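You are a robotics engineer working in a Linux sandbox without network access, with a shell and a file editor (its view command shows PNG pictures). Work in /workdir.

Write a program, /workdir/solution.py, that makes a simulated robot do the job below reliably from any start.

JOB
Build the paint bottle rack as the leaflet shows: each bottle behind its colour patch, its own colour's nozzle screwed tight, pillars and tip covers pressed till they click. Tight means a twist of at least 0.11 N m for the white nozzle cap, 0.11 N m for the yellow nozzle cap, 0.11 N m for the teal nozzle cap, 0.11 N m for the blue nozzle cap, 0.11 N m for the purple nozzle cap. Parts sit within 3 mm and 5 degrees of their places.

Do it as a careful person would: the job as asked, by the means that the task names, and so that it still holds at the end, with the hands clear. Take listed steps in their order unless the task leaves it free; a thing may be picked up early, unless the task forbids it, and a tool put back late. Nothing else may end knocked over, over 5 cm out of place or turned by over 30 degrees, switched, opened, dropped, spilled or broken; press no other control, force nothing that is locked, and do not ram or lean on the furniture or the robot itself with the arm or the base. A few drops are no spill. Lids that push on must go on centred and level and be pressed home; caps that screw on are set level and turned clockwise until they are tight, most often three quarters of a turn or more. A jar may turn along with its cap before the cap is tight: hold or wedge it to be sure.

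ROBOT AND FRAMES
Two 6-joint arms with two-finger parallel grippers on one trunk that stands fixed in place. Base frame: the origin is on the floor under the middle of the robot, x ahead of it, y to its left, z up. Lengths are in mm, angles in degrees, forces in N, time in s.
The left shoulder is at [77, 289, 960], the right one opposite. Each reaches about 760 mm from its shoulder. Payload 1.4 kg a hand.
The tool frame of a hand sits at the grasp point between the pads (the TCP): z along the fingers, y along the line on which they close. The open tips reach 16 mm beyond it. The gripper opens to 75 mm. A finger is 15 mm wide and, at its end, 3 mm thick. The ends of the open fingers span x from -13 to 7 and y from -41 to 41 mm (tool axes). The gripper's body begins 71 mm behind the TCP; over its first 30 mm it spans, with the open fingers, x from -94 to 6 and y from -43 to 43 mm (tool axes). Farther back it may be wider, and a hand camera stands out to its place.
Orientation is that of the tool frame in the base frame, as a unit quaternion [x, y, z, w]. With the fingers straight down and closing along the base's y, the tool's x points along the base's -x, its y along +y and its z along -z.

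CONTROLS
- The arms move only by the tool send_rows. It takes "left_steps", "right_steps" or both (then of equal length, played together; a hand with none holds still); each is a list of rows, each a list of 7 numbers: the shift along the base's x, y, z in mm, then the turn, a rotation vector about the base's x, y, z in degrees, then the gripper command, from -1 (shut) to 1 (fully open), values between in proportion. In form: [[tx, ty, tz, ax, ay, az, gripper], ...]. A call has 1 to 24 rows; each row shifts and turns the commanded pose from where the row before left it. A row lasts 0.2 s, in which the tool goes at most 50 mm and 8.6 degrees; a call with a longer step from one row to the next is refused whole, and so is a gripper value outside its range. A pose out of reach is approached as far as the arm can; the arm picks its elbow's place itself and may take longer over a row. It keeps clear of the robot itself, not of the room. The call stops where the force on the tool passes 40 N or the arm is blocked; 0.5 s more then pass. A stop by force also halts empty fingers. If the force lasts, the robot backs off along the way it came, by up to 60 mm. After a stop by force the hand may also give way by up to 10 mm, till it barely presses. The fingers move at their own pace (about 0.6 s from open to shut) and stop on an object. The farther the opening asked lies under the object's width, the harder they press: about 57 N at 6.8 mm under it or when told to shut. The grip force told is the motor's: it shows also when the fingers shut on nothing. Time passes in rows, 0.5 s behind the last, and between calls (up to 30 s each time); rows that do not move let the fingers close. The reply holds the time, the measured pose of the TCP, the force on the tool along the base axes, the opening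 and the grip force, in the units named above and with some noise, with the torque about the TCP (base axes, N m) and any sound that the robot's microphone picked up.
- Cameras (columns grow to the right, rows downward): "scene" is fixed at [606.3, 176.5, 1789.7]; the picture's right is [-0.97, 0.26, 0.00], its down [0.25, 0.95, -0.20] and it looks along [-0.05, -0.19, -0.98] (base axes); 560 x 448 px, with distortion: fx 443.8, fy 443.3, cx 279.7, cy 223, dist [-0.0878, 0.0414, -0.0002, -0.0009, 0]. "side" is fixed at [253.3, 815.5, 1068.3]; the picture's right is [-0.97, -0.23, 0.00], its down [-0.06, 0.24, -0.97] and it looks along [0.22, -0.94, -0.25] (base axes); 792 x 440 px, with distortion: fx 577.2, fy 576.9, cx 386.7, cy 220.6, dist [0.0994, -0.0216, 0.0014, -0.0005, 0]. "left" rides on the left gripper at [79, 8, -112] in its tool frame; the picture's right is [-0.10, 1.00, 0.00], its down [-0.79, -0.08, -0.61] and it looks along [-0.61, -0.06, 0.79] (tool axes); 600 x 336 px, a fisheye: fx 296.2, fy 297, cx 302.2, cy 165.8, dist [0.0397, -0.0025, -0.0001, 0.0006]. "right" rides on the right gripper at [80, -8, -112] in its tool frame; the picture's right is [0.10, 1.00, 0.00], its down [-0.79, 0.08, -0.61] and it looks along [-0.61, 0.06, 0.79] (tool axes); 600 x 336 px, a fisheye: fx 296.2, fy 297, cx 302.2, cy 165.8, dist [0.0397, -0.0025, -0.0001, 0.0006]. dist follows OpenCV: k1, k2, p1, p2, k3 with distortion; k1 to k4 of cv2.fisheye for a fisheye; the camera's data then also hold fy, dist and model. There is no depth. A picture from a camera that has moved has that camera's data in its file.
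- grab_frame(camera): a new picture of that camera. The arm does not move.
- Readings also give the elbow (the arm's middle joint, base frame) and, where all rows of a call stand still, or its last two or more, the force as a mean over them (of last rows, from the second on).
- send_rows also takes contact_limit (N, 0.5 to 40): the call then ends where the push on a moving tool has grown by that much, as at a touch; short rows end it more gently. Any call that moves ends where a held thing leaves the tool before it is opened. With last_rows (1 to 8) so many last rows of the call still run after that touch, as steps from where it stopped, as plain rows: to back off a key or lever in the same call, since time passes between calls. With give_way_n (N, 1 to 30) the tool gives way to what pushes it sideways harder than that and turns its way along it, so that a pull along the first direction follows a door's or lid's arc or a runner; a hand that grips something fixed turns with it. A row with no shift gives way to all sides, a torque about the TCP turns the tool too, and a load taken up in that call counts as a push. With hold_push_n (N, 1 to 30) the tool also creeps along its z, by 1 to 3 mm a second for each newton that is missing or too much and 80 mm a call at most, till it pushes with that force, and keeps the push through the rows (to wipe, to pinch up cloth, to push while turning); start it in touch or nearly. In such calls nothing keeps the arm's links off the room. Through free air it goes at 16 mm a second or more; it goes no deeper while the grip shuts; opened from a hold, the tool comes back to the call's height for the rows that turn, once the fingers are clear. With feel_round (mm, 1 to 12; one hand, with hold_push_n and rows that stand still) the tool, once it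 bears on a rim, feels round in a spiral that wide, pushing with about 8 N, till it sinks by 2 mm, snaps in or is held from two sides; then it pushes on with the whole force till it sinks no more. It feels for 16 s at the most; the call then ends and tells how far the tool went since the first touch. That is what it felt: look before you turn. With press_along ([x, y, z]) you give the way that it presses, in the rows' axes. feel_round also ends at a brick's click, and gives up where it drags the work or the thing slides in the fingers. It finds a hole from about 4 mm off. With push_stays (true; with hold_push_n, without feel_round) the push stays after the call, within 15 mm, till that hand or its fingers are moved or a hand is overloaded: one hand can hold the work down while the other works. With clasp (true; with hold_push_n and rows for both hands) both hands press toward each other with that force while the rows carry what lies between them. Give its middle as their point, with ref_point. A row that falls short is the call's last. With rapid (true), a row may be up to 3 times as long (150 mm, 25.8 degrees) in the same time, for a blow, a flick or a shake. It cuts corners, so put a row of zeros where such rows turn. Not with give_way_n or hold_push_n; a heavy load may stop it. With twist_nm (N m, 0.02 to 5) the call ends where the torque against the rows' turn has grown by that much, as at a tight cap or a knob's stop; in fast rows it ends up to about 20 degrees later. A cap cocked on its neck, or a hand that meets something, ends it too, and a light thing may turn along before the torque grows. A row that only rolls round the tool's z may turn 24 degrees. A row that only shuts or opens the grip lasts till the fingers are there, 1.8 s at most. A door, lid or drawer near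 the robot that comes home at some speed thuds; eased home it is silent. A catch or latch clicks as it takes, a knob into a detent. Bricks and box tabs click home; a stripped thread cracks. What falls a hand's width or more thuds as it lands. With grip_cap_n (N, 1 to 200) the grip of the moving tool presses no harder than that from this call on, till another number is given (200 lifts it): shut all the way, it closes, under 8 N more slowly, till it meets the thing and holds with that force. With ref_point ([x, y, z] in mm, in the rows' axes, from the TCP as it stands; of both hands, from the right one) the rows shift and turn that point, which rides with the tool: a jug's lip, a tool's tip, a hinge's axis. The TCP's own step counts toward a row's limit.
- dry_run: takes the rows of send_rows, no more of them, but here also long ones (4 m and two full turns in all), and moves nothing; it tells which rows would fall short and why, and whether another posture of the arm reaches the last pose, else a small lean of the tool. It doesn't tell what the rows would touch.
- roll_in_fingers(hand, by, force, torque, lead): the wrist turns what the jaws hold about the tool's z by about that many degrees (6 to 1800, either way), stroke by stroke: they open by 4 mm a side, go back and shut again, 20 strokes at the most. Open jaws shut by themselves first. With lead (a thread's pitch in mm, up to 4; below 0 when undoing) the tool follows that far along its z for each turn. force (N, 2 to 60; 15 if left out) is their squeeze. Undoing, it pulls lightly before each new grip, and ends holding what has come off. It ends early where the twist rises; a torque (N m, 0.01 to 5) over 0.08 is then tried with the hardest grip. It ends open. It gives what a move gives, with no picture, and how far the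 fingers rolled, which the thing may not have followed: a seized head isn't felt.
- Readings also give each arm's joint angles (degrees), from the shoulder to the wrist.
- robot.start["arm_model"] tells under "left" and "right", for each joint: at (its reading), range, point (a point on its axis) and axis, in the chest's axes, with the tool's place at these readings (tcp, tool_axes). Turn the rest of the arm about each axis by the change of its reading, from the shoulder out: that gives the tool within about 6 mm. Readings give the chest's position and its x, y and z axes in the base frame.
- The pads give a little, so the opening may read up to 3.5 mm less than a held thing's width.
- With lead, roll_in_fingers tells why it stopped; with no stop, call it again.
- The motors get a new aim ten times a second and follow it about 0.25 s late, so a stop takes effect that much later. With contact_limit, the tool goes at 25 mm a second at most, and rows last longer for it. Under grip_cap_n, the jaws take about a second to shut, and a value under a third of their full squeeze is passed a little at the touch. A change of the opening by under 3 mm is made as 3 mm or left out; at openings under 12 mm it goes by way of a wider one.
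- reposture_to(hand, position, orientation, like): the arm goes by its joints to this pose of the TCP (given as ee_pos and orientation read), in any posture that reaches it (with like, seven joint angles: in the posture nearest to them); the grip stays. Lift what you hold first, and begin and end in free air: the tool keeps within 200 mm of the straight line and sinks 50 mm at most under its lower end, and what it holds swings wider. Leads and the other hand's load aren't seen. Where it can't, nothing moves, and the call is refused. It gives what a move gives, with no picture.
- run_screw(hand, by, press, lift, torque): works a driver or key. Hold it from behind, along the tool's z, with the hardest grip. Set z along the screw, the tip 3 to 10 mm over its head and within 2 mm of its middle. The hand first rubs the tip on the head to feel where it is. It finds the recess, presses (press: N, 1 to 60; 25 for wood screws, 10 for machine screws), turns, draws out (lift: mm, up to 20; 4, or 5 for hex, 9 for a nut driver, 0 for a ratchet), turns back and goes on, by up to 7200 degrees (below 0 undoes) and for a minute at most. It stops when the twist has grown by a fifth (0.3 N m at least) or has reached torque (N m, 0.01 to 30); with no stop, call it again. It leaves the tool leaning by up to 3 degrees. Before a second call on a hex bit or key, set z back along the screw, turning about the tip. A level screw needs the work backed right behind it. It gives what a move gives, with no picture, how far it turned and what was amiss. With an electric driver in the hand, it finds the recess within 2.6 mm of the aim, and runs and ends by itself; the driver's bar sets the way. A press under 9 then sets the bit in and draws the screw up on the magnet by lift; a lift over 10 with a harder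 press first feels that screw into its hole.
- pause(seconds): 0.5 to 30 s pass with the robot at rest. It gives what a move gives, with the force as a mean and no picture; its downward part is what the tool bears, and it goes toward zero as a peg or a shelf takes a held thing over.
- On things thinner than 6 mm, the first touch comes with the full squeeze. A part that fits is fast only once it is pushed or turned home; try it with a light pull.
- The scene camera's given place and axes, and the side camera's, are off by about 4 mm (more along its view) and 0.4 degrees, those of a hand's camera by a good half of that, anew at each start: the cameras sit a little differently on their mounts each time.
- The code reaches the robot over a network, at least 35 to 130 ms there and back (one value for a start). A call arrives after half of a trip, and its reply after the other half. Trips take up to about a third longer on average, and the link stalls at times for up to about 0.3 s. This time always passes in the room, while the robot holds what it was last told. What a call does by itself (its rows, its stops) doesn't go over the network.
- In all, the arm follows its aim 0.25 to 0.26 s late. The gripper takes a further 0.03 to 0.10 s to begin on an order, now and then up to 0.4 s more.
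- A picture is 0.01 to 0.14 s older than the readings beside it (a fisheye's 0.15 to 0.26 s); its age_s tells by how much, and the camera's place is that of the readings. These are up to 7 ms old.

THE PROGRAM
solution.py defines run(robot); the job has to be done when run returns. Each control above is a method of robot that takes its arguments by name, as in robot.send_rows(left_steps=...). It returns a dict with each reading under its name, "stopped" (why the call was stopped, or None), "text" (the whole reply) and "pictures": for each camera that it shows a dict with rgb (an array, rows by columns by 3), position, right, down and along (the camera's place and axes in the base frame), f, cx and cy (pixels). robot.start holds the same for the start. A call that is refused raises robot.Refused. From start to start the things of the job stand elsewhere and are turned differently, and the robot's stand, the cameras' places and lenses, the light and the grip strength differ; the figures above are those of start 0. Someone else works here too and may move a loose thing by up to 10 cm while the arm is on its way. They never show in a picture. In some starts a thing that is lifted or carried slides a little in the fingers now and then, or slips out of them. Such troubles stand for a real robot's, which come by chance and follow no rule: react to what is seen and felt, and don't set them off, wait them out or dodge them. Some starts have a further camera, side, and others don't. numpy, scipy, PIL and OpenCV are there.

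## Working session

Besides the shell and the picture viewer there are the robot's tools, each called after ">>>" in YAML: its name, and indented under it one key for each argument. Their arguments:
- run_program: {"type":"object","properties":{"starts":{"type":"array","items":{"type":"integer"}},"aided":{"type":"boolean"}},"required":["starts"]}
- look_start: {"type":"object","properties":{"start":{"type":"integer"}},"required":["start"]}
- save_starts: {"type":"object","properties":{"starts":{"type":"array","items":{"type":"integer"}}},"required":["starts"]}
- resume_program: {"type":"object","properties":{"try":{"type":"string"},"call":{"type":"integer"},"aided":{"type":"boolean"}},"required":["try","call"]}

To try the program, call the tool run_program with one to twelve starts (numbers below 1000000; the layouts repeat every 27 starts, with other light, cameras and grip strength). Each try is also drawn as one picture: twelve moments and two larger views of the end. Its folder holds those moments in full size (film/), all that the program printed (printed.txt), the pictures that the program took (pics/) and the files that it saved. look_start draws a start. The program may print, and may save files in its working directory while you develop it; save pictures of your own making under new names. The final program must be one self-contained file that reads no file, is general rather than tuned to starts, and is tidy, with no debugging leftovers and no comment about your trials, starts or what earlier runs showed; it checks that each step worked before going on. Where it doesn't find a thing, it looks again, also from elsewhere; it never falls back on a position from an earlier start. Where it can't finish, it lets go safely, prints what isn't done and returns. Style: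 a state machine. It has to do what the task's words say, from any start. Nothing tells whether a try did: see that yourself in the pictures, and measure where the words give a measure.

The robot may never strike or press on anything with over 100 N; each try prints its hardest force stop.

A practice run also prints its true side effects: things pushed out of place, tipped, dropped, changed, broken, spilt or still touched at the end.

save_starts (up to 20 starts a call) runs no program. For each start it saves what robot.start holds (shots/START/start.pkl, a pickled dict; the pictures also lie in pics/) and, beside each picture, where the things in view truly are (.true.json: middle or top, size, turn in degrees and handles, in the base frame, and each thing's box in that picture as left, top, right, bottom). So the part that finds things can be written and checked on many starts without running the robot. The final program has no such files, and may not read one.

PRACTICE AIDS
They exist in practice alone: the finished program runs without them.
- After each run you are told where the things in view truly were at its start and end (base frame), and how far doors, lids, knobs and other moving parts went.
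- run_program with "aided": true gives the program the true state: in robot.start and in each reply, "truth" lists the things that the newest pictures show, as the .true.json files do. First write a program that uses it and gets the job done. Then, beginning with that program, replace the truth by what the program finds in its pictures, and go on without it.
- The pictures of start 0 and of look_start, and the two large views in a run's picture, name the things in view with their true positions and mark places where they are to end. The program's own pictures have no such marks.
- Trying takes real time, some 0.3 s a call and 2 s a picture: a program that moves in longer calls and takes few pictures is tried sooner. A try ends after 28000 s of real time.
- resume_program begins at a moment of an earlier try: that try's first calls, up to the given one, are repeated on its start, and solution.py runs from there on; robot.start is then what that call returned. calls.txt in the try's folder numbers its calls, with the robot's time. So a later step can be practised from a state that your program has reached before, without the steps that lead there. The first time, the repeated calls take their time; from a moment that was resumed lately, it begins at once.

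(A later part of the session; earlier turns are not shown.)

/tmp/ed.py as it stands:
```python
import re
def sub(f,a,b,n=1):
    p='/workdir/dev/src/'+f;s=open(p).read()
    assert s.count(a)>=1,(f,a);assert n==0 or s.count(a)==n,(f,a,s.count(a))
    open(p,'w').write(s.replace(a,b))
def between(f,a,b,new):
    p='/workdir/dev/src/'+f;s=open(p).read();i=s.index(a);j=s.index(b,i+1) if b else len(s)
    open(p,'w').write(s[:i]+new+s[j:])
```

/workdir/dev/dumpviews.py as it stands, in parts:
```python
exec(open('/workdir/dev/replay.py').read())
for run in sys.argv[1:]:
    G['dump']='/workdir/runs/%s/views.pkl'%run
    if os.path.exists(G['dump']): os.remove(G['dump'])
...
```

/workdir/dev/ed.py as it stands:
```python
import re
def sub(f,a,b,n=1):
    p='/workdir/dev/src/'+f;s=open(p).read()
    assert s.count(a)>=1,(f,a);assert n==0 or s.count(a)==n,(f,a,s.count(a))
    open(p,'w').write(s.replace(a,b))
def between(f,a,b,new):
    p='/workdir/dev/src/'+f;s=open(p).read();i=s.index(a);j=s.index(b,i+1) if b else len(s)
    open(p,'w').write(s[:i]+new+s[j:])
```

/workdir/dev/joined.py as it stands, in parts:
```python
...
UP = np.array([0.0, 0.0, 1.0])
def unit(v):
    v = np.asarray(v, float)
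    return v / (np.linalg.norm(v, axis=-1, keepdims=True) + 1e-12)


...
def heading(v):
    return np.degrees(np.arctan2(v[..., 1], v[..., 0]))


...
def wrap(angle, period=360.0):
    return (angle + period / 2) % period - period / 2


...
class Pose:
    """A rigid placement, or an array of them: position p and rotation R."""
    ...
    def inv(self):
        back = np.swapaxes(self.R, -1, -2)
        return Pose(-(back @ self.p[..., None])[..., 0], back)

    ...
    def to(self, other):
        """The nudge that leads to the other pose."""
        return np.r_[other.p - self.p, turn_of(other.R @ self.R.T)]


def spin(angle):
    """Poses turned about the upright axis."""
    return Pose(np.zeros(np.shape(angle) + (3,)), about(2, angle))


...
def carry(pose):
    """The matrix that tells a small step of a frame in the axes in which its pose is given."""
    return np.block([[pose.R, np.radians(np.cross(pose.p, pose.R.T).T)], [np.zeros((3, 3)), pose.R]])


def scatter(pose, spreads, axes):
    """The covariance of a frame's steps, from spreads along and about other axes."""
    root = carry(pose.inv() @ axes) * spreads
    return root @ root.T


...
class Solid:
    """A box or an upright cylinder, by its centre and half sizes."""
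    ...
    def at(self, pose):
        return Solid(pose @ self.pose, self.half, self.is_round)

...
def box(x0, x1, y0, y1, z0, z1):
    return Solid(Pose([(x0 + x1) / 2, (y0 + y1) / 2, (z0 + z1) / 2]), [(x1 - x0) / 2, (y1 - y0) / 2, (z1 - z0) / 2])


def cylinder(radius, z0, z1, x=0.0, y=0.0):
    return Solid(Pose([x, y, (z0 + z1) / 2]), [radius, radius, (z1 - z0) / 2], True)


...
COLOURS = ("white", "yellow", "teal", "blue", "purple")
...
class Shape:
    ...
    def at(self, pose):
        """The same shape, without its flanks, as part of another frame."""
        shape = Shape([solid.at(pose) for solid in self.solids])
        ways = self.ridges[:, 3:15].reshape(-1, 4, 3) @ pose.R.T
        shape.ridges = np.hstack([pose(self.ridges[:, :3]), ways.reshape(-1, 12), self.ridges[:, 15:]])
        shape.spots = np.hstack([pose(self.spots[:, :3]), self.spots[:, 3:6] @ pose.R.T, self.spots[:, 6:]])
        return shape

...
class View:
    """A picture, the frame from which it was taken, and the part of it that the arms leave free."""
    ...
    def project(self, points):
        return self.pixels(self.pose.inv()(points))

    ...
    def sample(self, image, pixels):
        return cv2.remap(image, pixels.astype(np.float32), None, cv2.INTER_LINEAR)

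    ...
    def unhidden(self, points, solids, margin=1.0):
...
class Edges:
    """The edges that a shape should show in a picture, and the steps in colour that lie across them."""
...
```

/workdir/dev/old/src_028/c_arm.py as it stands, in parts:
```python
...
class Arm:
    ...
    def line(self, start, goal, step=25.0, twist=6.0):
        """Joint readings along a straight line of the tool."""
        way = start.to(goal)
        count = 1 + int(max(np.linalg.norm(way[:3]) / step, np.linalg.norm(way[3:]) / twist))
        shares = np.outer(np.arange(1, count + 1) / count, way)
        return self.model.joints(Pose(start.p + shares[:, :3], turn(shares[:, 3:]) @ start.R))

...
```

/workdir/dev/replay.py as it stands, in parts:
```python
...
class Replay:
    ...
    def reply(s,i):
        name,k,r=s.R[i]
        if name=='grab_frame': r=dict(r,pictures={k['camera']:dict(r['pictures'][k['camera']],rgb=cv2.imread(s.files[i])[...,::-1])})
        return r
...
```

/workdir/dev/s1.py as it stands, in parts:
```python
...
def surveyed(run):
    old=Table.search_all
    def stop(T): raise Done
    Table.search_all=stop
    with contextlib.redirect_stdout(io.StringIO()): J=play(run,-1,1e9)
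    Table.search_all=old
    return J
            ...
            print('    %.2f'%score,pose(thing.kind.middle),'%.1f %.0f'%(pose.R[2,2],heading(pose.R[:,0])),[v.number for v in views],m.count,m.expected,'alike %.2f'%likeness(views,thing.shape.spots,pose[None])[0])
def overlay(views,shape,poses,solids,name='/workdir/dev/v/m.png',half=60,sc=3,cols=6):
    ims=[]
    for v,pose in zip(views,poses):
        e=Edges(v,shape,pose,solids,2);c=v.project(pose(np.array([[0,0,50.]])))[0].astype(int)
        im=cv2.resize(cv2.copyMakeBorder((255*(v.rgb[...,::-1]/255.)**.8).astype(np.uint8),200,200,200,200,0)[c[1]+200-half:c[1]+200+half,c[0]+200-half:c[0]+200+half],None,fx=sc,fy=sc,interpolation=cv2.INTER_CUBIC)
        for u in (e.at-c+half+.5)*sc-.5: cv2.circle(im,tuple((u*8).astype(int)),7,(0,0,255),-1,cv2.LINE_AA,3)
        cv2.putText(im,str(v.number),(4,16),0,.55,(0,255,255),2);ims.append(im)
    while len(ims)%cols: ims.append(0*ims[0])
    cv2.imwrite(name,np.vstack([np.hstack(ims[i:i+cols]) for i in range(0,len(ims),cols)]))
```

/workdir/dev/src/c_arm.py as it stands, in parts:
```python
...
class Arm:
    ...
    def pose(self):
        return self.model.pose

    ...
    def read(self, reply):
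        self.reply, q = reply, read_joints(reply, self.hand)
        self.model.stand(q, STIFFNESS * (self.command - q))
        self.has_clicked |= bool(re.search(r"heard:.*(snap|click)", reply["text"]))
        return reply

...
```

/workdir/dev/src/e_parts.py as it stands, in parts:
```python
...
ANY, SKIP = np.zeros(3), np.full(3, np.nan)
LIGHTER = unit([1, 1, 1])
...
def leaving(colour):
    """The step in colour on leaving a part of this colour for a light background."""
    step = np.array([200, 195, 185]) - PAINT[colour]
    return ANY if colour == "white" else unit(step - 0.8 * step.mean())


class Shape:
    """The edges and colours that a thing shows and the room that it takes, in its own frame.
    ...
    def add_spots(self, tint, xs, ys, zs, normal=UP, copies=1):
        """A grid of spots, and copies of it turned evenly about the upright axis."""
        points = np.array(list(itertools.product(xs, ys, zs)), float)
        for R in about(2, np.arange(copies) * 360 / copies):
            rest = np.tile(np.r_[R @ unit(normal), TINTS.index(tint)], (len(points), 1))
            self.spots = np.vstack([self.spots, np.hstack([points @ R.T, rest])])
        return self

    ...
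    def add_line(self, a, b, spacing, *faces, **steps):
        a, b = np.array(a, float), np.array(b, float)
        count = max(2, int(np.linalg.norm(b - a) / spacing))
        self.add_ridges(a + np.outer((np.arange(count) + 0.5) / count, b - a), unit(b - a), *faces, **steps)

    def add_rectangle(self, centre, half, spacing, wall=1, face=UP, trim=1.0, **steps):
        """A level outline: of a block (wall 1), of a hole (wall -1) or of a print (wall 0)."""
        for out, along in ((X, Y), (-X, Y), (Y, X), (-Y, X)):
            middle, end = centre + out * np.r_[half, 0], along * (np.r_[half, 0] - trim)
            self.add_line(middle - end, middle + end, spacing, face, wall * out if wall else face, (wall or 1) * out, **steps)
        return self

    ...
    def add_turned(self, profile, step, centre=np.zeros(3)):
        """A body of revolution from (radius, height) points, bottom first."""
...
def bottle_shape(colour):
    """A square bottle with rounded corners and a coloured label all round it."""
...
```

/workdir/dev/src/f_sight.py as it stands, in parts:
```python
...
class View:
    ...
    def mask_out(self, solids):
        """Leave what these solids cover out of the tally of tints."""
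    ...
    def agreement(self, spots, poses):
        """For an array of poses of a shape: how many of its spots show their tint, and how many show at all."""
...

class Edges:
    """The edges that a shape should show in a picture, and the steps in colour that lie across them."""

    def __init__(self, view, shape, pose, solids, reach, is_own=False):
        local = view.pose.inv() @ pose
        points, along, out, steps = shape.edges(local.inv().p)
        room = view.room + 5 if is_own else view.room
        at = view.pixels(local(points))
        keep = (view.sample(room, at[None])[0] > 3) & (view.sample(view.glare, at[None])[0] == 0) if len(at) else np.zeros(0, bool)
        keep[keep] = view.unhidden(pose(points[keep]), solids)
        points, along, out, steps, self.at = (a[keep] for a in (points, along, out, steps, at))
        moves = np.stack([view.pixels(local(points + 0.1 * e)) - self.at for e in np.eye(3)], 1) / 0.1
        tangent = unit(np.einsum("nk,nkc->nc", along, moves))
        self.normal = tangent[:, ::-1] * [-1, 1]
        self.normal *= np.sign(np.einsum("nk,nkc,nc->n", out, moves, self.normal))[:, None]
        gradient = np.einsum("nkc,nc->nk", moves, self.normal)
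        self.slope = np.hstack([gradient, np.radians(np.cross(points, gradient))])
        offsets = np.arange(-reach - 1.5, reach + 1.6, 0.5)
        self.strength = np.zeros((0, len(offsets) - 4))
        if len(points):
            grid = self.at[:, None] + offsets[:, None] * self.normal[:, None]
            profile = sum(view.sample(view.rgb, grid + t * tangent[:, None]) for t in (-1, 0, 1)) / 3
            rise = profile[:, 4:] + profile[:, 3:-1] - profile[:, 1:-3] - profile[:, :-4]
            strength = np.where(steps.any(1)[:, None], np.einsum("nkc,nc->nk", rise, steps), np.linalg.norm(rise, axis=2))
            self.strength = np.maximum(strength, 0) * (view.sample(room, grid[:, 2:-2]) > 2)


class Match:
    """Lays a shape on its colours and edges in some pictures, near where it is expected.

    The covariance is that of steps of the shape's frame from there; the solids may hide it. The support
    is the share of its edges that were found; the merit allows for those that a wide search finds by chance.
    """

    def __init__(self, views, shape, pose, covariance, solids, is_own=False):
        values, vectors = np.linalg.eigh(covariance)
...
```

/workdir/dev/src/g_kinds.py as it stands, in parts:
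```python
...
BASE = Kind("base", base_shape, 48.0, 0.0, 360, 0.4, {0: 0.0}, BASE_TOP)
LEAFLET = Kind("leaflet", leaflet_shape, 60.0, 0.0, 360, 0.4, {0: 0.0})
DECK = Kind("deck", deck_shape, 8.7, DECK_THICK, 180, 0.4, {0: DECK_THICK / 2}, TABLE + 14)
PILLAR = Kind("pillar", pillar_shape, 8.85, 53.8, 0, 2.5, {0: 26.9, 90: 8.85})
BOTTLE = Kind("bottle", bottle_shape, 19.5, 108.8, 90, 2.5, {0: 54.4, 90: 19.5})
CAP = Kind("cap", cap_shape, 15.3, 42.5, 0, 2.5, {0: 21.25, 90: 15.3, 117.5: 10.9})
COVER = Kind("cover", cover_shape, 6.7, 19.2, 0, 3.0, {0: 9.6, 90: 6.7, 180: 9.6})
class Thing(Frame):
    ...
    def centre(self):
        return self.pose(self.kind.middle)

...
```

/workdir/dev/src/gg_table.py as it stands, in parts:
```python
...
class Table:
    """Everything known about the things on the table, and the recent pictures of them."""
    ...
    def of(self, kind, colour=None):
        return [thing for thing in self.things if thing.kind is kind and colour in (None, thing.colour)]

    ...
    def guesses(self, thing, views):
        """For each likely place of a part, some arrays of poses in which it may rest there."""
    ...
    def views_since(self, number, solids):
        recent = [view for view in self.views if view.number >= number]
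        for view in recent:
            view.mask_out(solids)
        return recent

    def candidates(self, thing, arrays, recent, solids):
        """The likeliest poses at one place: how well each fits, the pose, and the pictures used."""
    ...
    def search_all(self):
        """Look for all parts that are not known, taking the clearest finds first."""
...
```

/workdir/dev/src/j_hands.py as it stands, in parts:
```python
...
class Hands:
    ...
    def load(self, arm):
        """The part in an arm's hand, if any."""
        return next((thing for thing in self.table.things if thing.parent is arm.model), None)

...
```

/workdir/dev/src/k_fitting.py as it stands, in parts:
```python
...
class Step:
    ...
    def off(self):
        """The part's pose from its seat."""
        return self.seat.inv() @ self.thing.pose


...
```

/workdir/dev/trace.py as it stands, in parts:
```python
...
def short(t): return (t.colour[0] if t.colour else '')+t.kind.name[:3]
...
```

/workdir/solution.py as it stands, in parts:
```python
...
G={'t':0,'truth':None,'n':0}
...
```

```bash
cd /workdir; cat > dev/s2.py <<'E'
# survey benchmark: search_all against the truth
exec(open('/workdir/dev/s1.py').read())
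def truth(run):
    L=int(run.split('start')[1])%27;T=[]
    for f in glob.glob('/workdir/shots/%d/pics/000_*.true.json'%L):
        for t in json.load(open(f))['things']:
            if not any(u['name']==t['name'] and u['centre']==t['centre'] for u in T): T.append(t)
    return T
def true_of(TT,t):
    key={'bottle':'square bottle','cap':'nozzle cap','cover':'tip cover','pillar':'rack pillar','deck':'rack deck'}.get(t.kind.name)
    return [u for u in TT if key and u['name']==((t.colour+' ') if t.colour else '')+key]
_rate=Table.rate
def rate(T,thing,pose,*a):
    r=_rate(T,thing,pose,*a);G['rates'].append((r[0],r[1](thing.kind.middle),r[1].R[2,2]));return r
Table.rate=rate
def bench(run,kinds=None):
    J=surveyed(run);T=J.table;TT=truth(run);res={}
    old=Table.search
    def search(T,thing,least=0.5):
        if kinds and thing.kind.name not in kinds: return False
        G['rates']=[]
        with contextlib.redirect_stdout(io.StringIO()): r=old(T,thing,least)
        res[thing]=(r,G['rates'],least);return r
    Table.search=search;t0=time.process_time();T.search_all();dt=time.process_time()-t0;Table.search=old
    out=[]
    for t,(ok,R,least) in res.items():
        tr=true_of(TT,t);R=sorted(R,key=lambda r:-r[0])
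        if tr:
            d=lambda c:min(np.linalg.norm(c[:2]-u['centre'][:2]) for u in tr)
            good=[r[0] for r in R if d(r[1])<12];bad=[r[0] for r in R if d(r[1])>=12]
        else:
            good=[r[0] for r in R if np.linalg.norm(r[1]-R[0][1])<12];bad=[r[0] for r in R if np.linalg.norm(r[1]-R[0][1])>=12]
        g,b=max(good+[0]),max(bad+[0]);flag=''
        if not ok: flag='!MISS'
        elif tr:
            u=min(tr,key=lambda u:np.linalg.norm(t.centre[:2]-u['centre'][:2]))
            if d(t.centre)>12: flag='!WRONG'
            elif abs(t.centre[2]-u['centre'][2])>2.5: flag='!Z%.0f'%(t.centre[2]-u['centre'][2])
            elif t.kind is BOTTLE and abs(wrap(heading(t.pose.R[:,0])-u['yaw'],90))>4: flag='!yaw%.0f'%wrap(heading(t.pose.R[:,0])-u['yaw'],90)
        if flag or g<0.68 or g-b<0.15 or kinds: out.append('%s %.2f/%.2f%s'%(short(t),g,b,flag))
    print(run,'L%d'%(int(run.split('start')[1])%27),'%.0fs'%dt,' | '.join(out),flush=True)
    return J
RUNS=[os.path.basename(d) for d in sorted(glob.glob('/workdir/runs/03[35]_*'))]
if __name__=='__main__' and sys.argv[0].endswith('s2.py'):
    kinds=os.environ.get('KINDS');kinds=kinds and kinds.split(',')
    for run in [r for r in RUNS if not sys.argv[1:] or r.split('start')[1] in sys.argv[1:]]: bench(run,kinds)
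E
export OMP_NUM_THREADS=1; timeout 570 python dev/s2.py 63 83 84 86 88 89 91 92 94 2>&1 | tail -20
```

```text
033_start63 L9 47s dec 0.60/0.00 | pbot 0.53/0.17 | bbot 0.38/0.10!MISS | ybot 0.42/0.12!MISS | wbot 0.78/0.19!yaw4
035_start83 L2 34s 
035_start84 L3 42s bbot 0.68/0.09 | wbot 0.85/0.20!yaw4
035_start86 L5 42s dec 0.57/0.00 | pbot 0.68/0.34 | bbot 0.58/0.27 | tbot 0.67/0.11
035_start88 L7 42s pbot 0.54/0.17 | ybot 0.69/0.25!yaw4 | wbot 0.82/0.30!yaw9
035_start89 L8 55s pbot 0.55/0.21 | bbot 0.62/0.27 | ybot 0.65/0.21 | wbot 0.82/0.00!yaw4 | pil 0.82/0.70
035_start91 L10 38s bbot 0.62/0.24
035_start92 L11 39s pbot 0.67/0.23
035_start94 L13 41s pbot 0.66/0.35 | wbot 0.67/0.46!yaw5
```

```bash
cd /workdir; cat > dev/vl.py <<'E'
# loads views.pkl of a run as View objects with the believed poses of all things
exec(open('/workdir/dev/replay.py').read())
class Fixed:
    def __init__(s,pose): s.pose=pose
KINDS={k.name:k for k in (BASE,LEAFLET,DECK,PILLAR,BOTTLE,CAP,COVER)};SH={}
def shape_of(kind,colour):
    if (kind,colour) not in SH: SH[kind,colour]=KINDS[kind].shape(colour) if colour else KINDS[kind].shape()
    return SH[kind,colour]
def dumps(run):
    out={}
    with open('/workdir/runs/%s/views.pkl'%run,'rb') as f:
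        while True:
            try: d=pickle.load(f);out[d['n']]=d
            except (EOFError,pickle.UnpicklingError): break
    return out
def pictures(run):
    r=Replay(run);return [(lambda i=i:list(r.reply(i)['pictures'].values())[0]) for i in sorted(r.files)]
def sol(L): return [Solid(Pose(*p),h,r) for p,h,r in L]
def view_of(d,pics): return View(pics[d['n']-1](),d['n'],Fixed(Pose(*d['pose'])),sol(d['arms']),d['hulls'] or [])
def solids_of(d,i):
    return sol(d['rest'])+[s.at(Pose(*t[3])) for j,t in enumerate(d['things']) if t[2] and j!=i for s in shape_of(t[0],t[1]).solids]
def crop(v,pose,shape,solids,centre,half=60,sc=3,dots=True,label=''):
    c=v.project(pose(np.array([centre],float)))[0].astype(int)
    im=cv2.resize(cv2.copyMakeBorder((255*(v.rgb[...,::-1]/255.)**.9).astype(np.uint8),300,300,300,300,0)[c[1]+300-half:c[1]+300+half,c[0]+300-half:c[0]+300+half],None,fx=sc,fy=sc,interpolation=cv2.INTER_CUBIC)
    if dots:
        e=Edges(v,shape,pose,solids,2)
        for u in (e.at-c+half+.5)*sc-.5: cv2.circle(im,tuple((u*8).astype(int)),7,(0,0,255),-1,cv2.LINE_AA,3)
    cv2.putText(im,label or str(v.number),(4,16),0,.55,(0,255,255),2);return im
def sheet(ims,cols,name='/workdir/dev/v/m.png'):
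    while len(ims)%cols: ims.append(0*ims[0])
    cv2.imwrite(name,np.vstack([np.hstack(ims[i:i+cols]) for i in range(0,len(ims),cols)]))
E
cat > dev/t1.py <<'E'
exec(open('/workdir/dev/vl.py').read())
ims=[]
for run in ('033_start55','033_start58','033_start60','033_start66'):
    D=dumps(run);pics=pictures(run);n=0
    for d in D.values():
        for i,t in enumerate(d['things']):
            if t[0]=='bottle' and t[5] and t[6] and t[4]=='loose' and d['state']=='take' and n<3:
                v=view_of(d,pics);ims.append(crop(v,Pose(*t[3]),shape_of(t[0],t[1]),solids_of(d,i),[0,0,65],75,3));n+=1
sheet(ims,4)
E
OMP_NUM_THREADS=1 python dev/t1.py
```

```text
(no output)
```

View /workdir/dev/v/m.png

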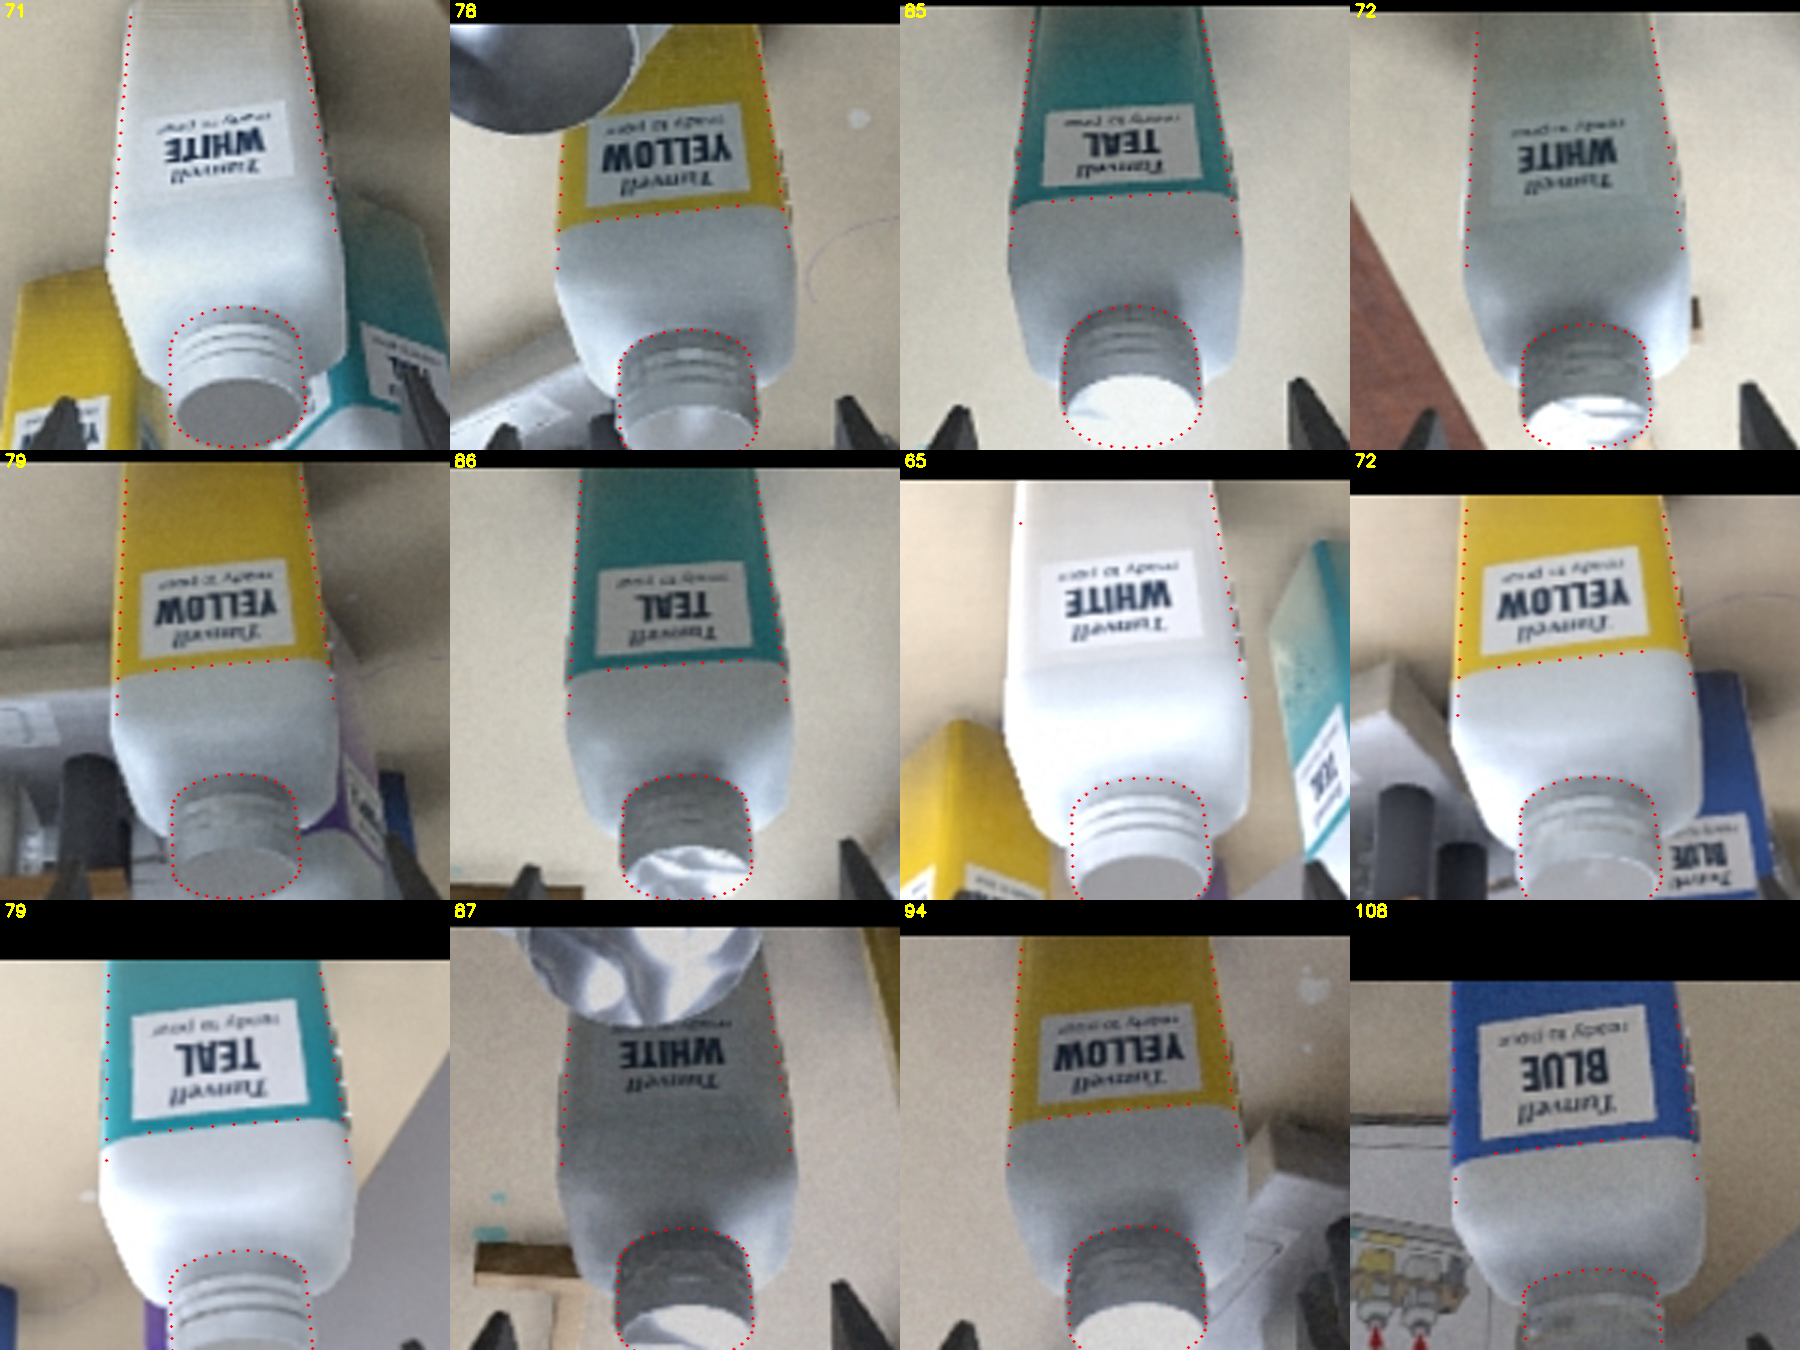

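```bash
cd /workdir; cat > dev/t2.py <<'E'
exec(open('/workdir/dev/vl.py').read())
U,Z=np.meshgrid(np.arange(-22,22.01,.125),np.arange(100,-4,-.125))
acc={c:[0,0] for c in COLOURS}
for run in ('033_start55','033_start58','033_start60','033_start66','033_start68'):
    D=dumps(run);pics=pictures(run)
    for d in D.values():
        v=None
        for i,t in enumerate(d['things']):
            if t[0]=='bottle' and t[5] and np.linalg.norm(d['pose'][0]-t[3][0])<260 and t[4]=='loose' and d['n']>20:
                v=v or view_of(d,pics);pose=Pose(*t[3]);S=solids_of(d,i)
                for a in (0,90,180,270):
                    f=pose@spin(a);n=f.R[:,0];c=unit(v.pose.p-f([18.9,0,60]))@n
                    if c<0.45: continue
                    P_=f(np.stack([np.full(U.shape,18.9),U,Z],-1).reshape(-1,3));at=v.project(P_).reshape(*U.shape,2)
                    cz=P_.reshape(*U.shape,3)[::16,::16];free=cv2.resize(v.unhidden(cz.reshape(-1,3),S,3).reshape(cz.shape[:2]).astype(np.float32),U.shape[::-1])
                    w=(v.sample(v.room,at)>3)*free*c**2
                    acc[t[1]][0]+=v.sample(v.rgb,at)*w[...,None];acc[t[1]][1]+=w
ims=[(a/(w[...,None]+1e-6))[...,::-1].astype(np.uint8).copy() for a,w in acc.values()]
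for im in ims:
    for z in range(0,101,10): cv2.line(im,(0,(100-z)*8),(12,(100-z)*8),(0,0,255));cv2.putText(im,str(z),(12,(100-z)*8+4),0,.4,(0,0,255))
sheet(ims,5)
for c,(a,w) in acc.items():
    im=a/(w[...,None]+1e-6);g=np.linalg.norm(np.diff(im,axis=0),axis=2)[:,(abs(U[0])>11.5)&(abs(U[0])<12.5)].mean(1)
    pk=lambda g,x:[(round(float(x[i]),1),round(float(g[i]),1)) for i in np.argsort(-g) if 2<i<len(g)-3 and g[i]==g[max(0,i-8):i+9].max()][:6]
    print(c,'z',pk(g,Z[:,0]-.06))
    g=np.linalg.norm(np.diff(im,axis=1),axis=2)[(Z[:,0]>70)&(Z[:,0]<73)].mean(0);print('   u',pk(g,U[0]+.06))
E
OMP_NUM_THREADS=1 python dev/t2.py
```

```text
white z [(33.6, 4.5), (97.2, 3.1), (30.2, 2.8), (75.9, 2.3), (9.4, 2.3), (15.3, 2.1)]
   u [(8.1, 6.1), (-6.4, 5.1), (19.3, 3.2), (-19.7, 2.8), (-4.4, 2.8), (5.6, 2.3)]
yellow z [(75.7, 11.3), (53.4, 10.9), (78.6, 9.4), (68.1, 2.9), (2.9, 2.6), (-0.6, 2.1)]
   u [(7.3, 10.8), (-7.4, 9.4), (13.3, 9.1), (-13.9, 8.9), (-5.2, 7.9), (2.7, 5.7)]
teal z [(75.4, 14.6), (78.2, 13.1), (52.8, 10.6), (15.2, 8.7), (23.3, 6.5), (45.8, 6.1)]
   u [(-13.4, 15.4), (13.9, 13.7), (7.7, 13.2), (-19.2, 11.1), (-6.9, 10.6), (18.4, 8.8)]
blue z [(75.6, 14.0), (78.4, 12.6), (53.3, 11.8), (2.8, 3.2), (55.6, 1.8), (99.4, 1.5)]
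   u [(13.6, 8.7), (-13.8, 8.2), (7.6, 6.3), (-7.1, 4.7), (-4.9, 4.6), (17.8, 3.5)]
purple z [(78.4, 12.2), (75.6, 12.1), (53.3, 10.8), (10.4, 2.2), (60.8, 2.0), (67.8, 1.9)]
   u [(-13.7, 6.7), (13.8, 6.4), (-6.9, 4.6), (7.3, 4.5), (-12.1, 3.9), (-17.9, 3.9)]
```

View /workdir/dev/v/m.png

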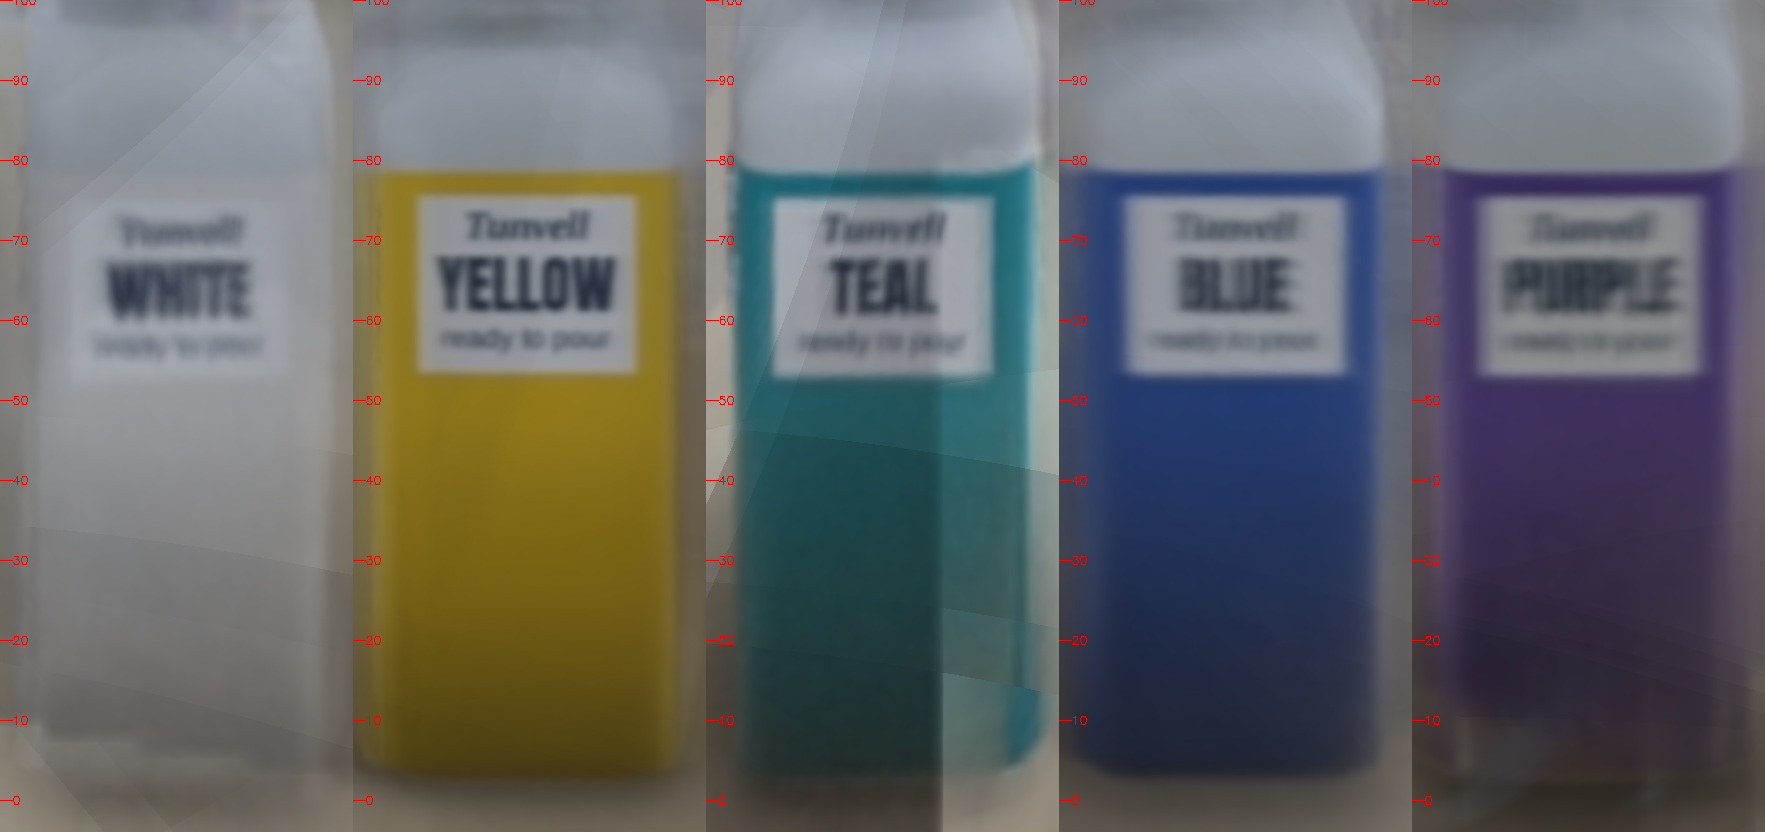

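```bash
cd /workdir; tail -c 300 /tmp/dump.log; ps aux | grep dumpviews | head -2; cat > dev/t3.py <<'E'
# hit rates of a shape's edges, by class
exec(open('/workdir/dev/vl.py').read())
s=open('/workdir/dev/src/f_sight.py').read();s=s[s.index('class Edges'):s.index('class Match')].replace("        moves = np.stack","        self.points,self.out,self.along=points,out,along\n        moves = np.stack");exec(s)
import collections
def samples(kind,runs,every=1,where=('loose','fitted','held')):
    for run in runs:
        D=dumps(run);pics=pictures(run)
        for d in list(D.values())[18::every]:
            I=[i for i,t in enumerate(d['things']) if t[0]==kind and t[5] and t[4] in where]
            if I:
                v=view_of(d,pics)
                for i in I: yield d,v,i
def stats(kind,runs,cls,every=3,**k):
    R=collections.defaultdict(list);tot=collections.defaultdict(list)
    for d,v,i in samples(kind,runs,every,**k):
        t=d['things'][i];pose=Pose(*t[3]);sh=shape_of(t[0],t[1]);dist=np.linalg.norm(v.pose.p-pose.p)
        m=Match([v],sh,pose,scatter(pose,[.6,.6,.4,.3,.3,2],pose),solids_of(d,i))
        if m.expected<20: continue
        band='near' if dist<260 else 'mid' if dist<700 else 'scene';w='w' if t[1]=='white' else 'c'
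        v.mask_out(solids_of(d,i));a,n=v.agreement(sh.spots,m.pose[None])
        tot[w,band].append((m.support,m.expected,a[0],n[0]))
        e=Edges(v,sh,m.pose,solids_of(d,i),1.5)
        if not len(e.at): continue
        st=e.strength;pk=st[:,1:-1];ok=(pk>=st[:,:-2])&(pk>=st[:,2:])&(pk>16);off=np.arange(-1.5,1.6,.5)
        j=(ok*np.sqrt(pk)*np.exp(-.5*(off/1.5)**2)).argmax(1);ix=np.arange(len(j)),j
        sh_=off[j]+.25*(st[:,:-2]-st[:,2:])[ix]/((st[:,:-2]+st[:,2:]-2*pk)[ix]-1e-6)
        for p,o,al,f,s_,sl in zip(e.points,e.out,e.along,ok[ix],sh_,e.slope): R[cls(p,o,al),w,band].append((f and abs(s_)<.8,s_/np.linalg.norm(sl[:3]) if f else np.nan))
    for c in sorted({k[0] for k in R}):
        print('%-16s'%c,' | '.join('%s %-5s %5d %3.0f%% %+.2f'%(w,b,len(R[c,w,b]),100*np.mean([r[0] for r in R[c,w,b]]),np.nanmedian([r[1] for r in R[c,w,b]])) if len(R[c,w,b])>20 else ' '*24 for w in 'cw' for b in ('near','mid','scene')))
    for k,v in sorted(tot.items()): v=np.array(v);print(k,len(v),'support %.2f (10%%: %.2f) expected %.0f like %.2f'%(v[:,0].mean(),np.percentile(v[:,0],10),v[:,1].mean(),v[:,2].sum()/v[:,3].sum()))
def bottle_cls(p,o,al):
    r=np.hypot(*p[:2]);up=abs(al[2])>.7;side=min(abs(p[:2]))
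    if p[2]>95.5 and r<12: return 'neck flank' if up else 'neck base' if p[2]<100 else 'neck top'
    if p[2]>87.5: return 'shoulder %d'%(p[2]//3*3)
    if up: return 'corner %02d'%(p[2]//20*20) if side>13.7 else 'upright %.1f'%side
    return 'level %04.1f'%p[2] if abs(max(abs(p[:2]))-18.9)<.01 else 'foot'
R5=['033_start55','033_start58','033_start60','033_start66','033_start68']
if sys.argv[1:]==['bottle']: stats('bottle',R5,bottle_cls,5,where=('loose','held'))
E
OMP_NUM_THREADS=1 python dev/t3.py bottle
```

```text
l cap cpu 1821 
 1548 REPORT teal cap cpu 1821 
Not done: the yellow cap is not fitted; the teal cap is not fitted; the purple cap is not fitted; the white cover is not fitted; the yellow cover is not fitted; the teal cover is not fitted; the blue cover is not fitted; the purple cover is not fitted
agent    12297  0.0  0.0   4320  2684 ?        S    12:21   0:00 grep dumpviews
corner 00        c near    212  83% -0.16 | c mid     359  92% +0.27 | c scene   196  81% -0.45 | w near     30  70% +0.19 | w mid      47  66% +0.21 | w scene    44 100% +0.17
corner 20        c near    317  86% -0.01 | c mid     492  93% +0.31 | c scene   245  84% -0.20 | w near     50  86% +0.12 | w mid      69  72% +0.31 | w scene    55 100% +0.69
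corner 40        c near    351  73% +0.04 | c mid     524  79% +0.37 | c scene   253  82% -0.04 | w near     50  88% +0.08 | w mid      65  74% +0.31 | w scene    55  96% +0.88
corner 60        c near    228  57% +0.19 | c mid     541  66% +0.42 | c scene   255  88% +0.14 |                          | w mid      68  69% +0.29 | w scene    59  90% +0.83
corner 80        c near     35  40% +0.30 | c mid     111  74% +0.73 | c scene    51  94% +0.19 |                          |                          |                         
foot             c near    139  80% -0.05 | c mid     239  74% -0.01 | c scene   239  93% +0.10 | w near     21 100% -0.05 | w mid      42  69% +0.08 | w scene    61  85% +0.22
level 03.0       c near    239  70% +0.08 | c mid     620  61% +0.39 | c scene   345  46% -0.29 |                          |                          |                         
level 03.7                                |                          |                          |                          |                          |                         
level 03.8                                |                          | c scene    28  93% -0.66 |                          |                          |                         
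level 03.9                                |                          | c scene    28  89% -0.12 |                          |                          |                         
level 78.3       c near    371  96% +0.05 | c mid     799  96% +0.20 | c scene   361  86% +0.07 |                          |                          |                         
neck base        c near    453  71% +0.07 | c mid     766  89% +0.28 | c scene   380  57% -0.12 | w near     75  52% -0.03 | w mid      63  71% +0.57 | w scene    89  66% -0.37
neck flank       c near    426  67% +0.05 | c mid     680  73% +0.38 | c scene   306  51% -1.31 | w near     60  92% -0.01 | w mid      66  65% -0.08 | w scene    72  62% -0.94
neck top         c near    566  41% +0.09 | c mid     959  67% +0.50 | c scene   431  67% -0.67 | w near     85  36% -0.28 | w mid      85  62% +0.50 | w scene   103  76% +0.17
('c', 'mid') 80 support 0.84 (10%: 0.68) expected 76 like 0.72
('c', 'near') 41 support 0.74 (10%: 0.60) expected 81 like 0.66
('c', 'scene') 26 support 0.74 (10%: 0.66) expected 120 like 0.64
('w', 'mid') 9 support 0.82 (10%: 0.74) expected 58 like 0.72
('w', 'near') 5 support 0.69 (10%: 0.62) expected 77 like 0.02
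('w', 'scene') 6 support 0.83 (10%: 0.78) expected 93 like 0.83
```

```bash
cd /workdir; python - <<'E'
exec(open('/workdir/dev/ed.py').read())
between('e_parts.py','def bottle_shape','def leaflet_shape','''def bottle_shape(colour):
    """A square bottle with rounded corners, a coloured sleeve, and a pale label with a dark word on each side."""
    half, rounding, shoulder = 18.9, 4.9, 86
    shape = Shape([box(-17.7, 17.7, -17.7, 17.7, 0, shoulder + 3), cylinder(11.1, shoulder, 108.7)])
    for a, b in ((X, Y), (Y, -X), (-X, -Y), (-Y, X)):
        corner = (half - rounding) * (a + b)
        shape.add_line(corner + 3 * UP, corner + shoulder * UP, 4, a, b, b - a, rounding=rounding, outline=ANY)
        prints = [(-7, 67.5, 7, 67.5, UP), (-7, 60.3, 7, 60.3, -UP)] if colour == "white" else [
            (-13, 78.4, 13, 78.4, UP), (-12, 53.2, 12, 53.2, UP), (-13.7, 55, -13.7, 74, b), (13.7, 55, 13.7, 74, -b)]
        for y0, z0, y1, z1, way in prints:
            ends = half * a + np.outer((y0, y1), b) + np.outer((z0, z1), UP)
            shape.add_line(*ends, 3, a, a, way, crease=LIGHTER if colour == "white" else leaving(colour))
    shape.add_rectangle(4 * UP, [half - 3.6] * 2, 3, face=-UP, trim=4, rounding=3.6, outline=ANY)
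    shape.add_spots("pale" if colour == "white" else colour, [19], [-12, 0, 12], [18, 33, 47], X, 4)
    shape.add_spots("pale", [18], [-13, 0, 13], [87], [1, 0, 1], 4)
    return shape.add_turned([(11.1, 96.2), (11.1, 108.7)], ANY)


''')
E
sed -i "s/if up: return 'corner %02d'%(p\[2\]\/\/20\*20) if side>13.7 else/if up: return 'corner %02d'%(p[2]\/\/20*20) if abs(side-13.7)>.01 else/" dev/t3.py
(OMP_NUM_THREADS=1 python dev/t3.py bottle > /tmp/o1 &) ; KINDS=leaflet,deck,bottle OMP_NUM_THREADS=1 python dev/s2.py 63 86 88 89 94; cat /tmp/o1
```

```text
033_start63 L9 31s lea 0.70/0.00 | dec 0.60/0.00 | pbot 0.54/0.23 | bbot 0.42/0.11!MISS | tbot 0.72/0.27 | ybot 0.46/0.19!MISS | wbot 0.75/0.28!yaw5
035_start86 L5 33s lea 0.87/0.00 | dec 0.57/0.00 | pbot 0.64/0.28 | bbot 0.64/0.24 | tbot 0.74/0.08 | ybot 0.74/0.21 | wbot 0.75/0.47!yaw4
035_start88 L7 34s lea 0.78/0.00 | dec 0.70/0.00 | pbot 0.58/0.16 | bbot 0.71/0.08 | tbot 0.77/0.34 | ybot 0.63/0.18 | wbot 0.74/0.58!yaw8
035_start89 L8 33s lea 0.81/0.00 | dec 0.76/0.00 | pbot 0.52/0.20 | bbot 0.64/0.29 | tbot 0.72/0.31 | ybot 0.66/0.21 | wbot 0.79/0.00!yaw5
035_start94 L13 20s lea 0.83/0.00 | dec 0.70/0.00 | pbot 0.68/0.34 | bbot 0.72/0.10 | tbot 0.84/0.12 | ybot 0.72/0.38 | wbot 0.61/0.50!yaw6
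corner 00        c near    215  84% -0.14 | c mid     342  91% +0.21 | c scene   196  83% -0.45 | w near     30  70% +0.15 | w mid      47  66% +0.15 | w scene    44 100% +0.15
corner 20        c near    317  85% -0.05 | c mid     486  92% +0.26 | c scene   245  85% -0.21 | w near     50  88% +0.10 | w mid      69  74% +0.20 | w scene    55 100% +0.70
corner 40        c near    351  75% -0.02 | c mid     538  79% +0.32 | c scene   252  85% +0.02 | w near     50  88% +0.09 | w mid      65  75% +0.23 | w scene    55  96% +0.90
corner 60        c near    229  60% +0.19 | c mid     558  67% +0.38 | c scene   255  88% +0.17 |                          | w mid      68  69% +0.17 | w scene    59  92% +0.77
corner 80        c near     36  44% +0.41 | c mid     116  75% +0.66 | c scene    51  96% +0.24 |                          |                          |                         
foot             c near    139  81% -0.07 | c mid     216  76% -0.20 | c scene   239  93% +0.06 | w near     21 100% +0.00 | w mid      42  69% +0.09 | w scene    61  85% +0.22
level 03.7                                |                          |                          |                          |                          |                         
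level 03.8                                |                          | c scene    28  93% -0.56 |                          |                          |                         
level 03.9                                |                          | c scene    28  89% -0.15 |                          |                          |                         
level 53.2       c near    383  92% -0.07 | c mid     769  87% -0.17 | c scene   340  46% -1.30 |                          |                          |                         
level 60.3                                |                          |                          |                          | w mid      48  75% -0.55 | w scene    40  68% +1.40
level 67.5                                |                          |                          |                          | w mid      46  87% +0.02 | w scene    40  90% +0.67
level 78.4       c near    373  97% +0.01 | c mid     812  96% +0.18 | c scene   353  86% +0.10 |                          |                          |                         
neck base        c near    452  71% +0.00 | c mid     767  90% +0.20 | c scene   378  57% +0.02 | w near     74  54% +0.02 | w mid      62  73% +0.56 | w scene    89  65% -0.38
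neck flank       c near    426  65% +0.03 | c mid     681  75% +0.34 | c scene   306  50% -1.34 | w near     60  92% +0.00 | w mid      66  64% -0.05 | w scene    72  64% -0.86
neck top         c near    567  41% +0.06 | c mid     958  64% +0.52 | c scene   433  67% -0.64 | w near     85  33% -0.28 | w mid      85  64% +0.40 | w scene   103  77% +0.03
upright 13.7     c near    577  60% +0.08 | c mid    1201  69% +0.02 | c scene   518  77% +0.09 |                          |                          |                         
('c', 'mid') 80 support 0.83 (10%: 0.69) expected 93 like 0.89
('c', 'near') 41 support 0.73 (10%: 0.63) expected 99 like 0.82
('c', 'scene') 26 support 0.74 (10%: 0.64) expected 141 like 0.75
('w', 'mid') 9 support 0.83 (10%: 0.75) expected 69 like 0.81
('w', 'near') 5 support 0.70 (10%: 0.63) expected 85 like 0.24
('w', 'scene') 6 support 0.83 (10%: 0.79) expected 106 like 0.85
```

```bash
cd /workdir; cat > dev/t4.py <<'E'
exec(open('/workdir/dev/s2.py').read())
run,colour=sys.argv[1:3]
J=bench(run,['leaflet','deck','bottle']);T=J.table;t=T.of(BOTTLE,colour)[0];t.missed_since=0
solids=T.solids(t);recent=T.views_since(0,solids);best=[]
for n,arrays in enumerate(T.guesses(t,recent)):
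    best+=[(s,n,p,v) for s,p,v in T.candidates(t,arrays,recent,solids)]
s,n,pose,views=max(best,key=lambda b:b[0]);print(s,n,pose.p,heading(pose.R[:,0]),true_of(truth(run),t))
poses=[]
for v in views:
    m0=Match([v],t.shape,pose,1e-6*np.eye(6),solids);C=T.belief.between(v.frame,T.base)
    H=carry(pose.inv()@v.pose);C=H@C@H.T
    m=Match([v],t.shape,pose,C+1e-6*np.eye(6),solids);poses.append(m.pose)
    print(v.number,m0.count,m0.expected,'->',m.count,m.expected,pose.to(m.pose),'sd',np.sqrt(np.diag(C)),v.agreement(t.shape.spots,pose[None]))
overlay(views*2,t.shape,[pose]*6+poses,solids,half=50)
E
OMP_NUM_THREADS=1 python dev/t4.py 033_start63 blue
```

```text
033_start63 L9 30s lea 0.70/0.00 | dec 0.60/0.00 | pbot 0.54/0.23 | bbot 0.42/0.11!MISS | tbot 0.72/0.27 | ybot 0.46/0.19!MISS | wbot 0.75/0.28!yaw5
0.42101621627807617 2 [579.5 305.  720. ] 1.1167934605906285 [{'name': 'blue square bottle', 'centre': [582.0, 303.0, 774.0], 'size': [40.0, 40.0, 109.0], 'yaw': -88.0, 'tilt': 0, 'foot_top_z': [720.0, 829.0], 'box': [234, 271, 275, 353]}]
9 62 117 -> 62 117 [-0.1 -0.1 -0.3 -0.   0.   0. ] sd [0.6 0.4 0.4 0.1 0.1 0.1] (array([11.2], dtype=float32), array([15.], dtype=float32))
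16 7 13 -> 7 13 [ 0.  -0.1 -0.1 -0.   0.  -0. ] sd [0.5 0.3 0.4 0.1 0.1 0.1] (array([3.5], dtype=float32), array([5.], dtype=float32))
17 124 154 -> 125 154 [ 0.   0.   0.2  0.  -0.  -0. ] sd [0.5 0.3 1.4 0.2 0.2 0.1] (array([13.3], dtype=float32), array([21.], dtype=float32))
8 35 74 -> 35 74 [ 0.  -0.  -0.1 -0.   0.  -0. ] sd [0.5 0.5 0.4 0.1 0.1 0.1] (array([14.4], dtype=float32), array([19.], dtype=float32))
11 37 142 -> 37 142 [-0.  -0.1  0.   0.  -0.  -0. ] sd [0.6 0.6 0.7 0.1 0.1 0.1] (array([5.9], dtype=float32), array([22.], dtype=float32))
13 61 154 -> 61 154 [-0.2  0.2  0.1  0.   0.   0. ] sd [0.6 0.7 0.7 0.1 0.2 0.1] (array([6.7], dtype=float32), array([21.], dtype=float32))
```

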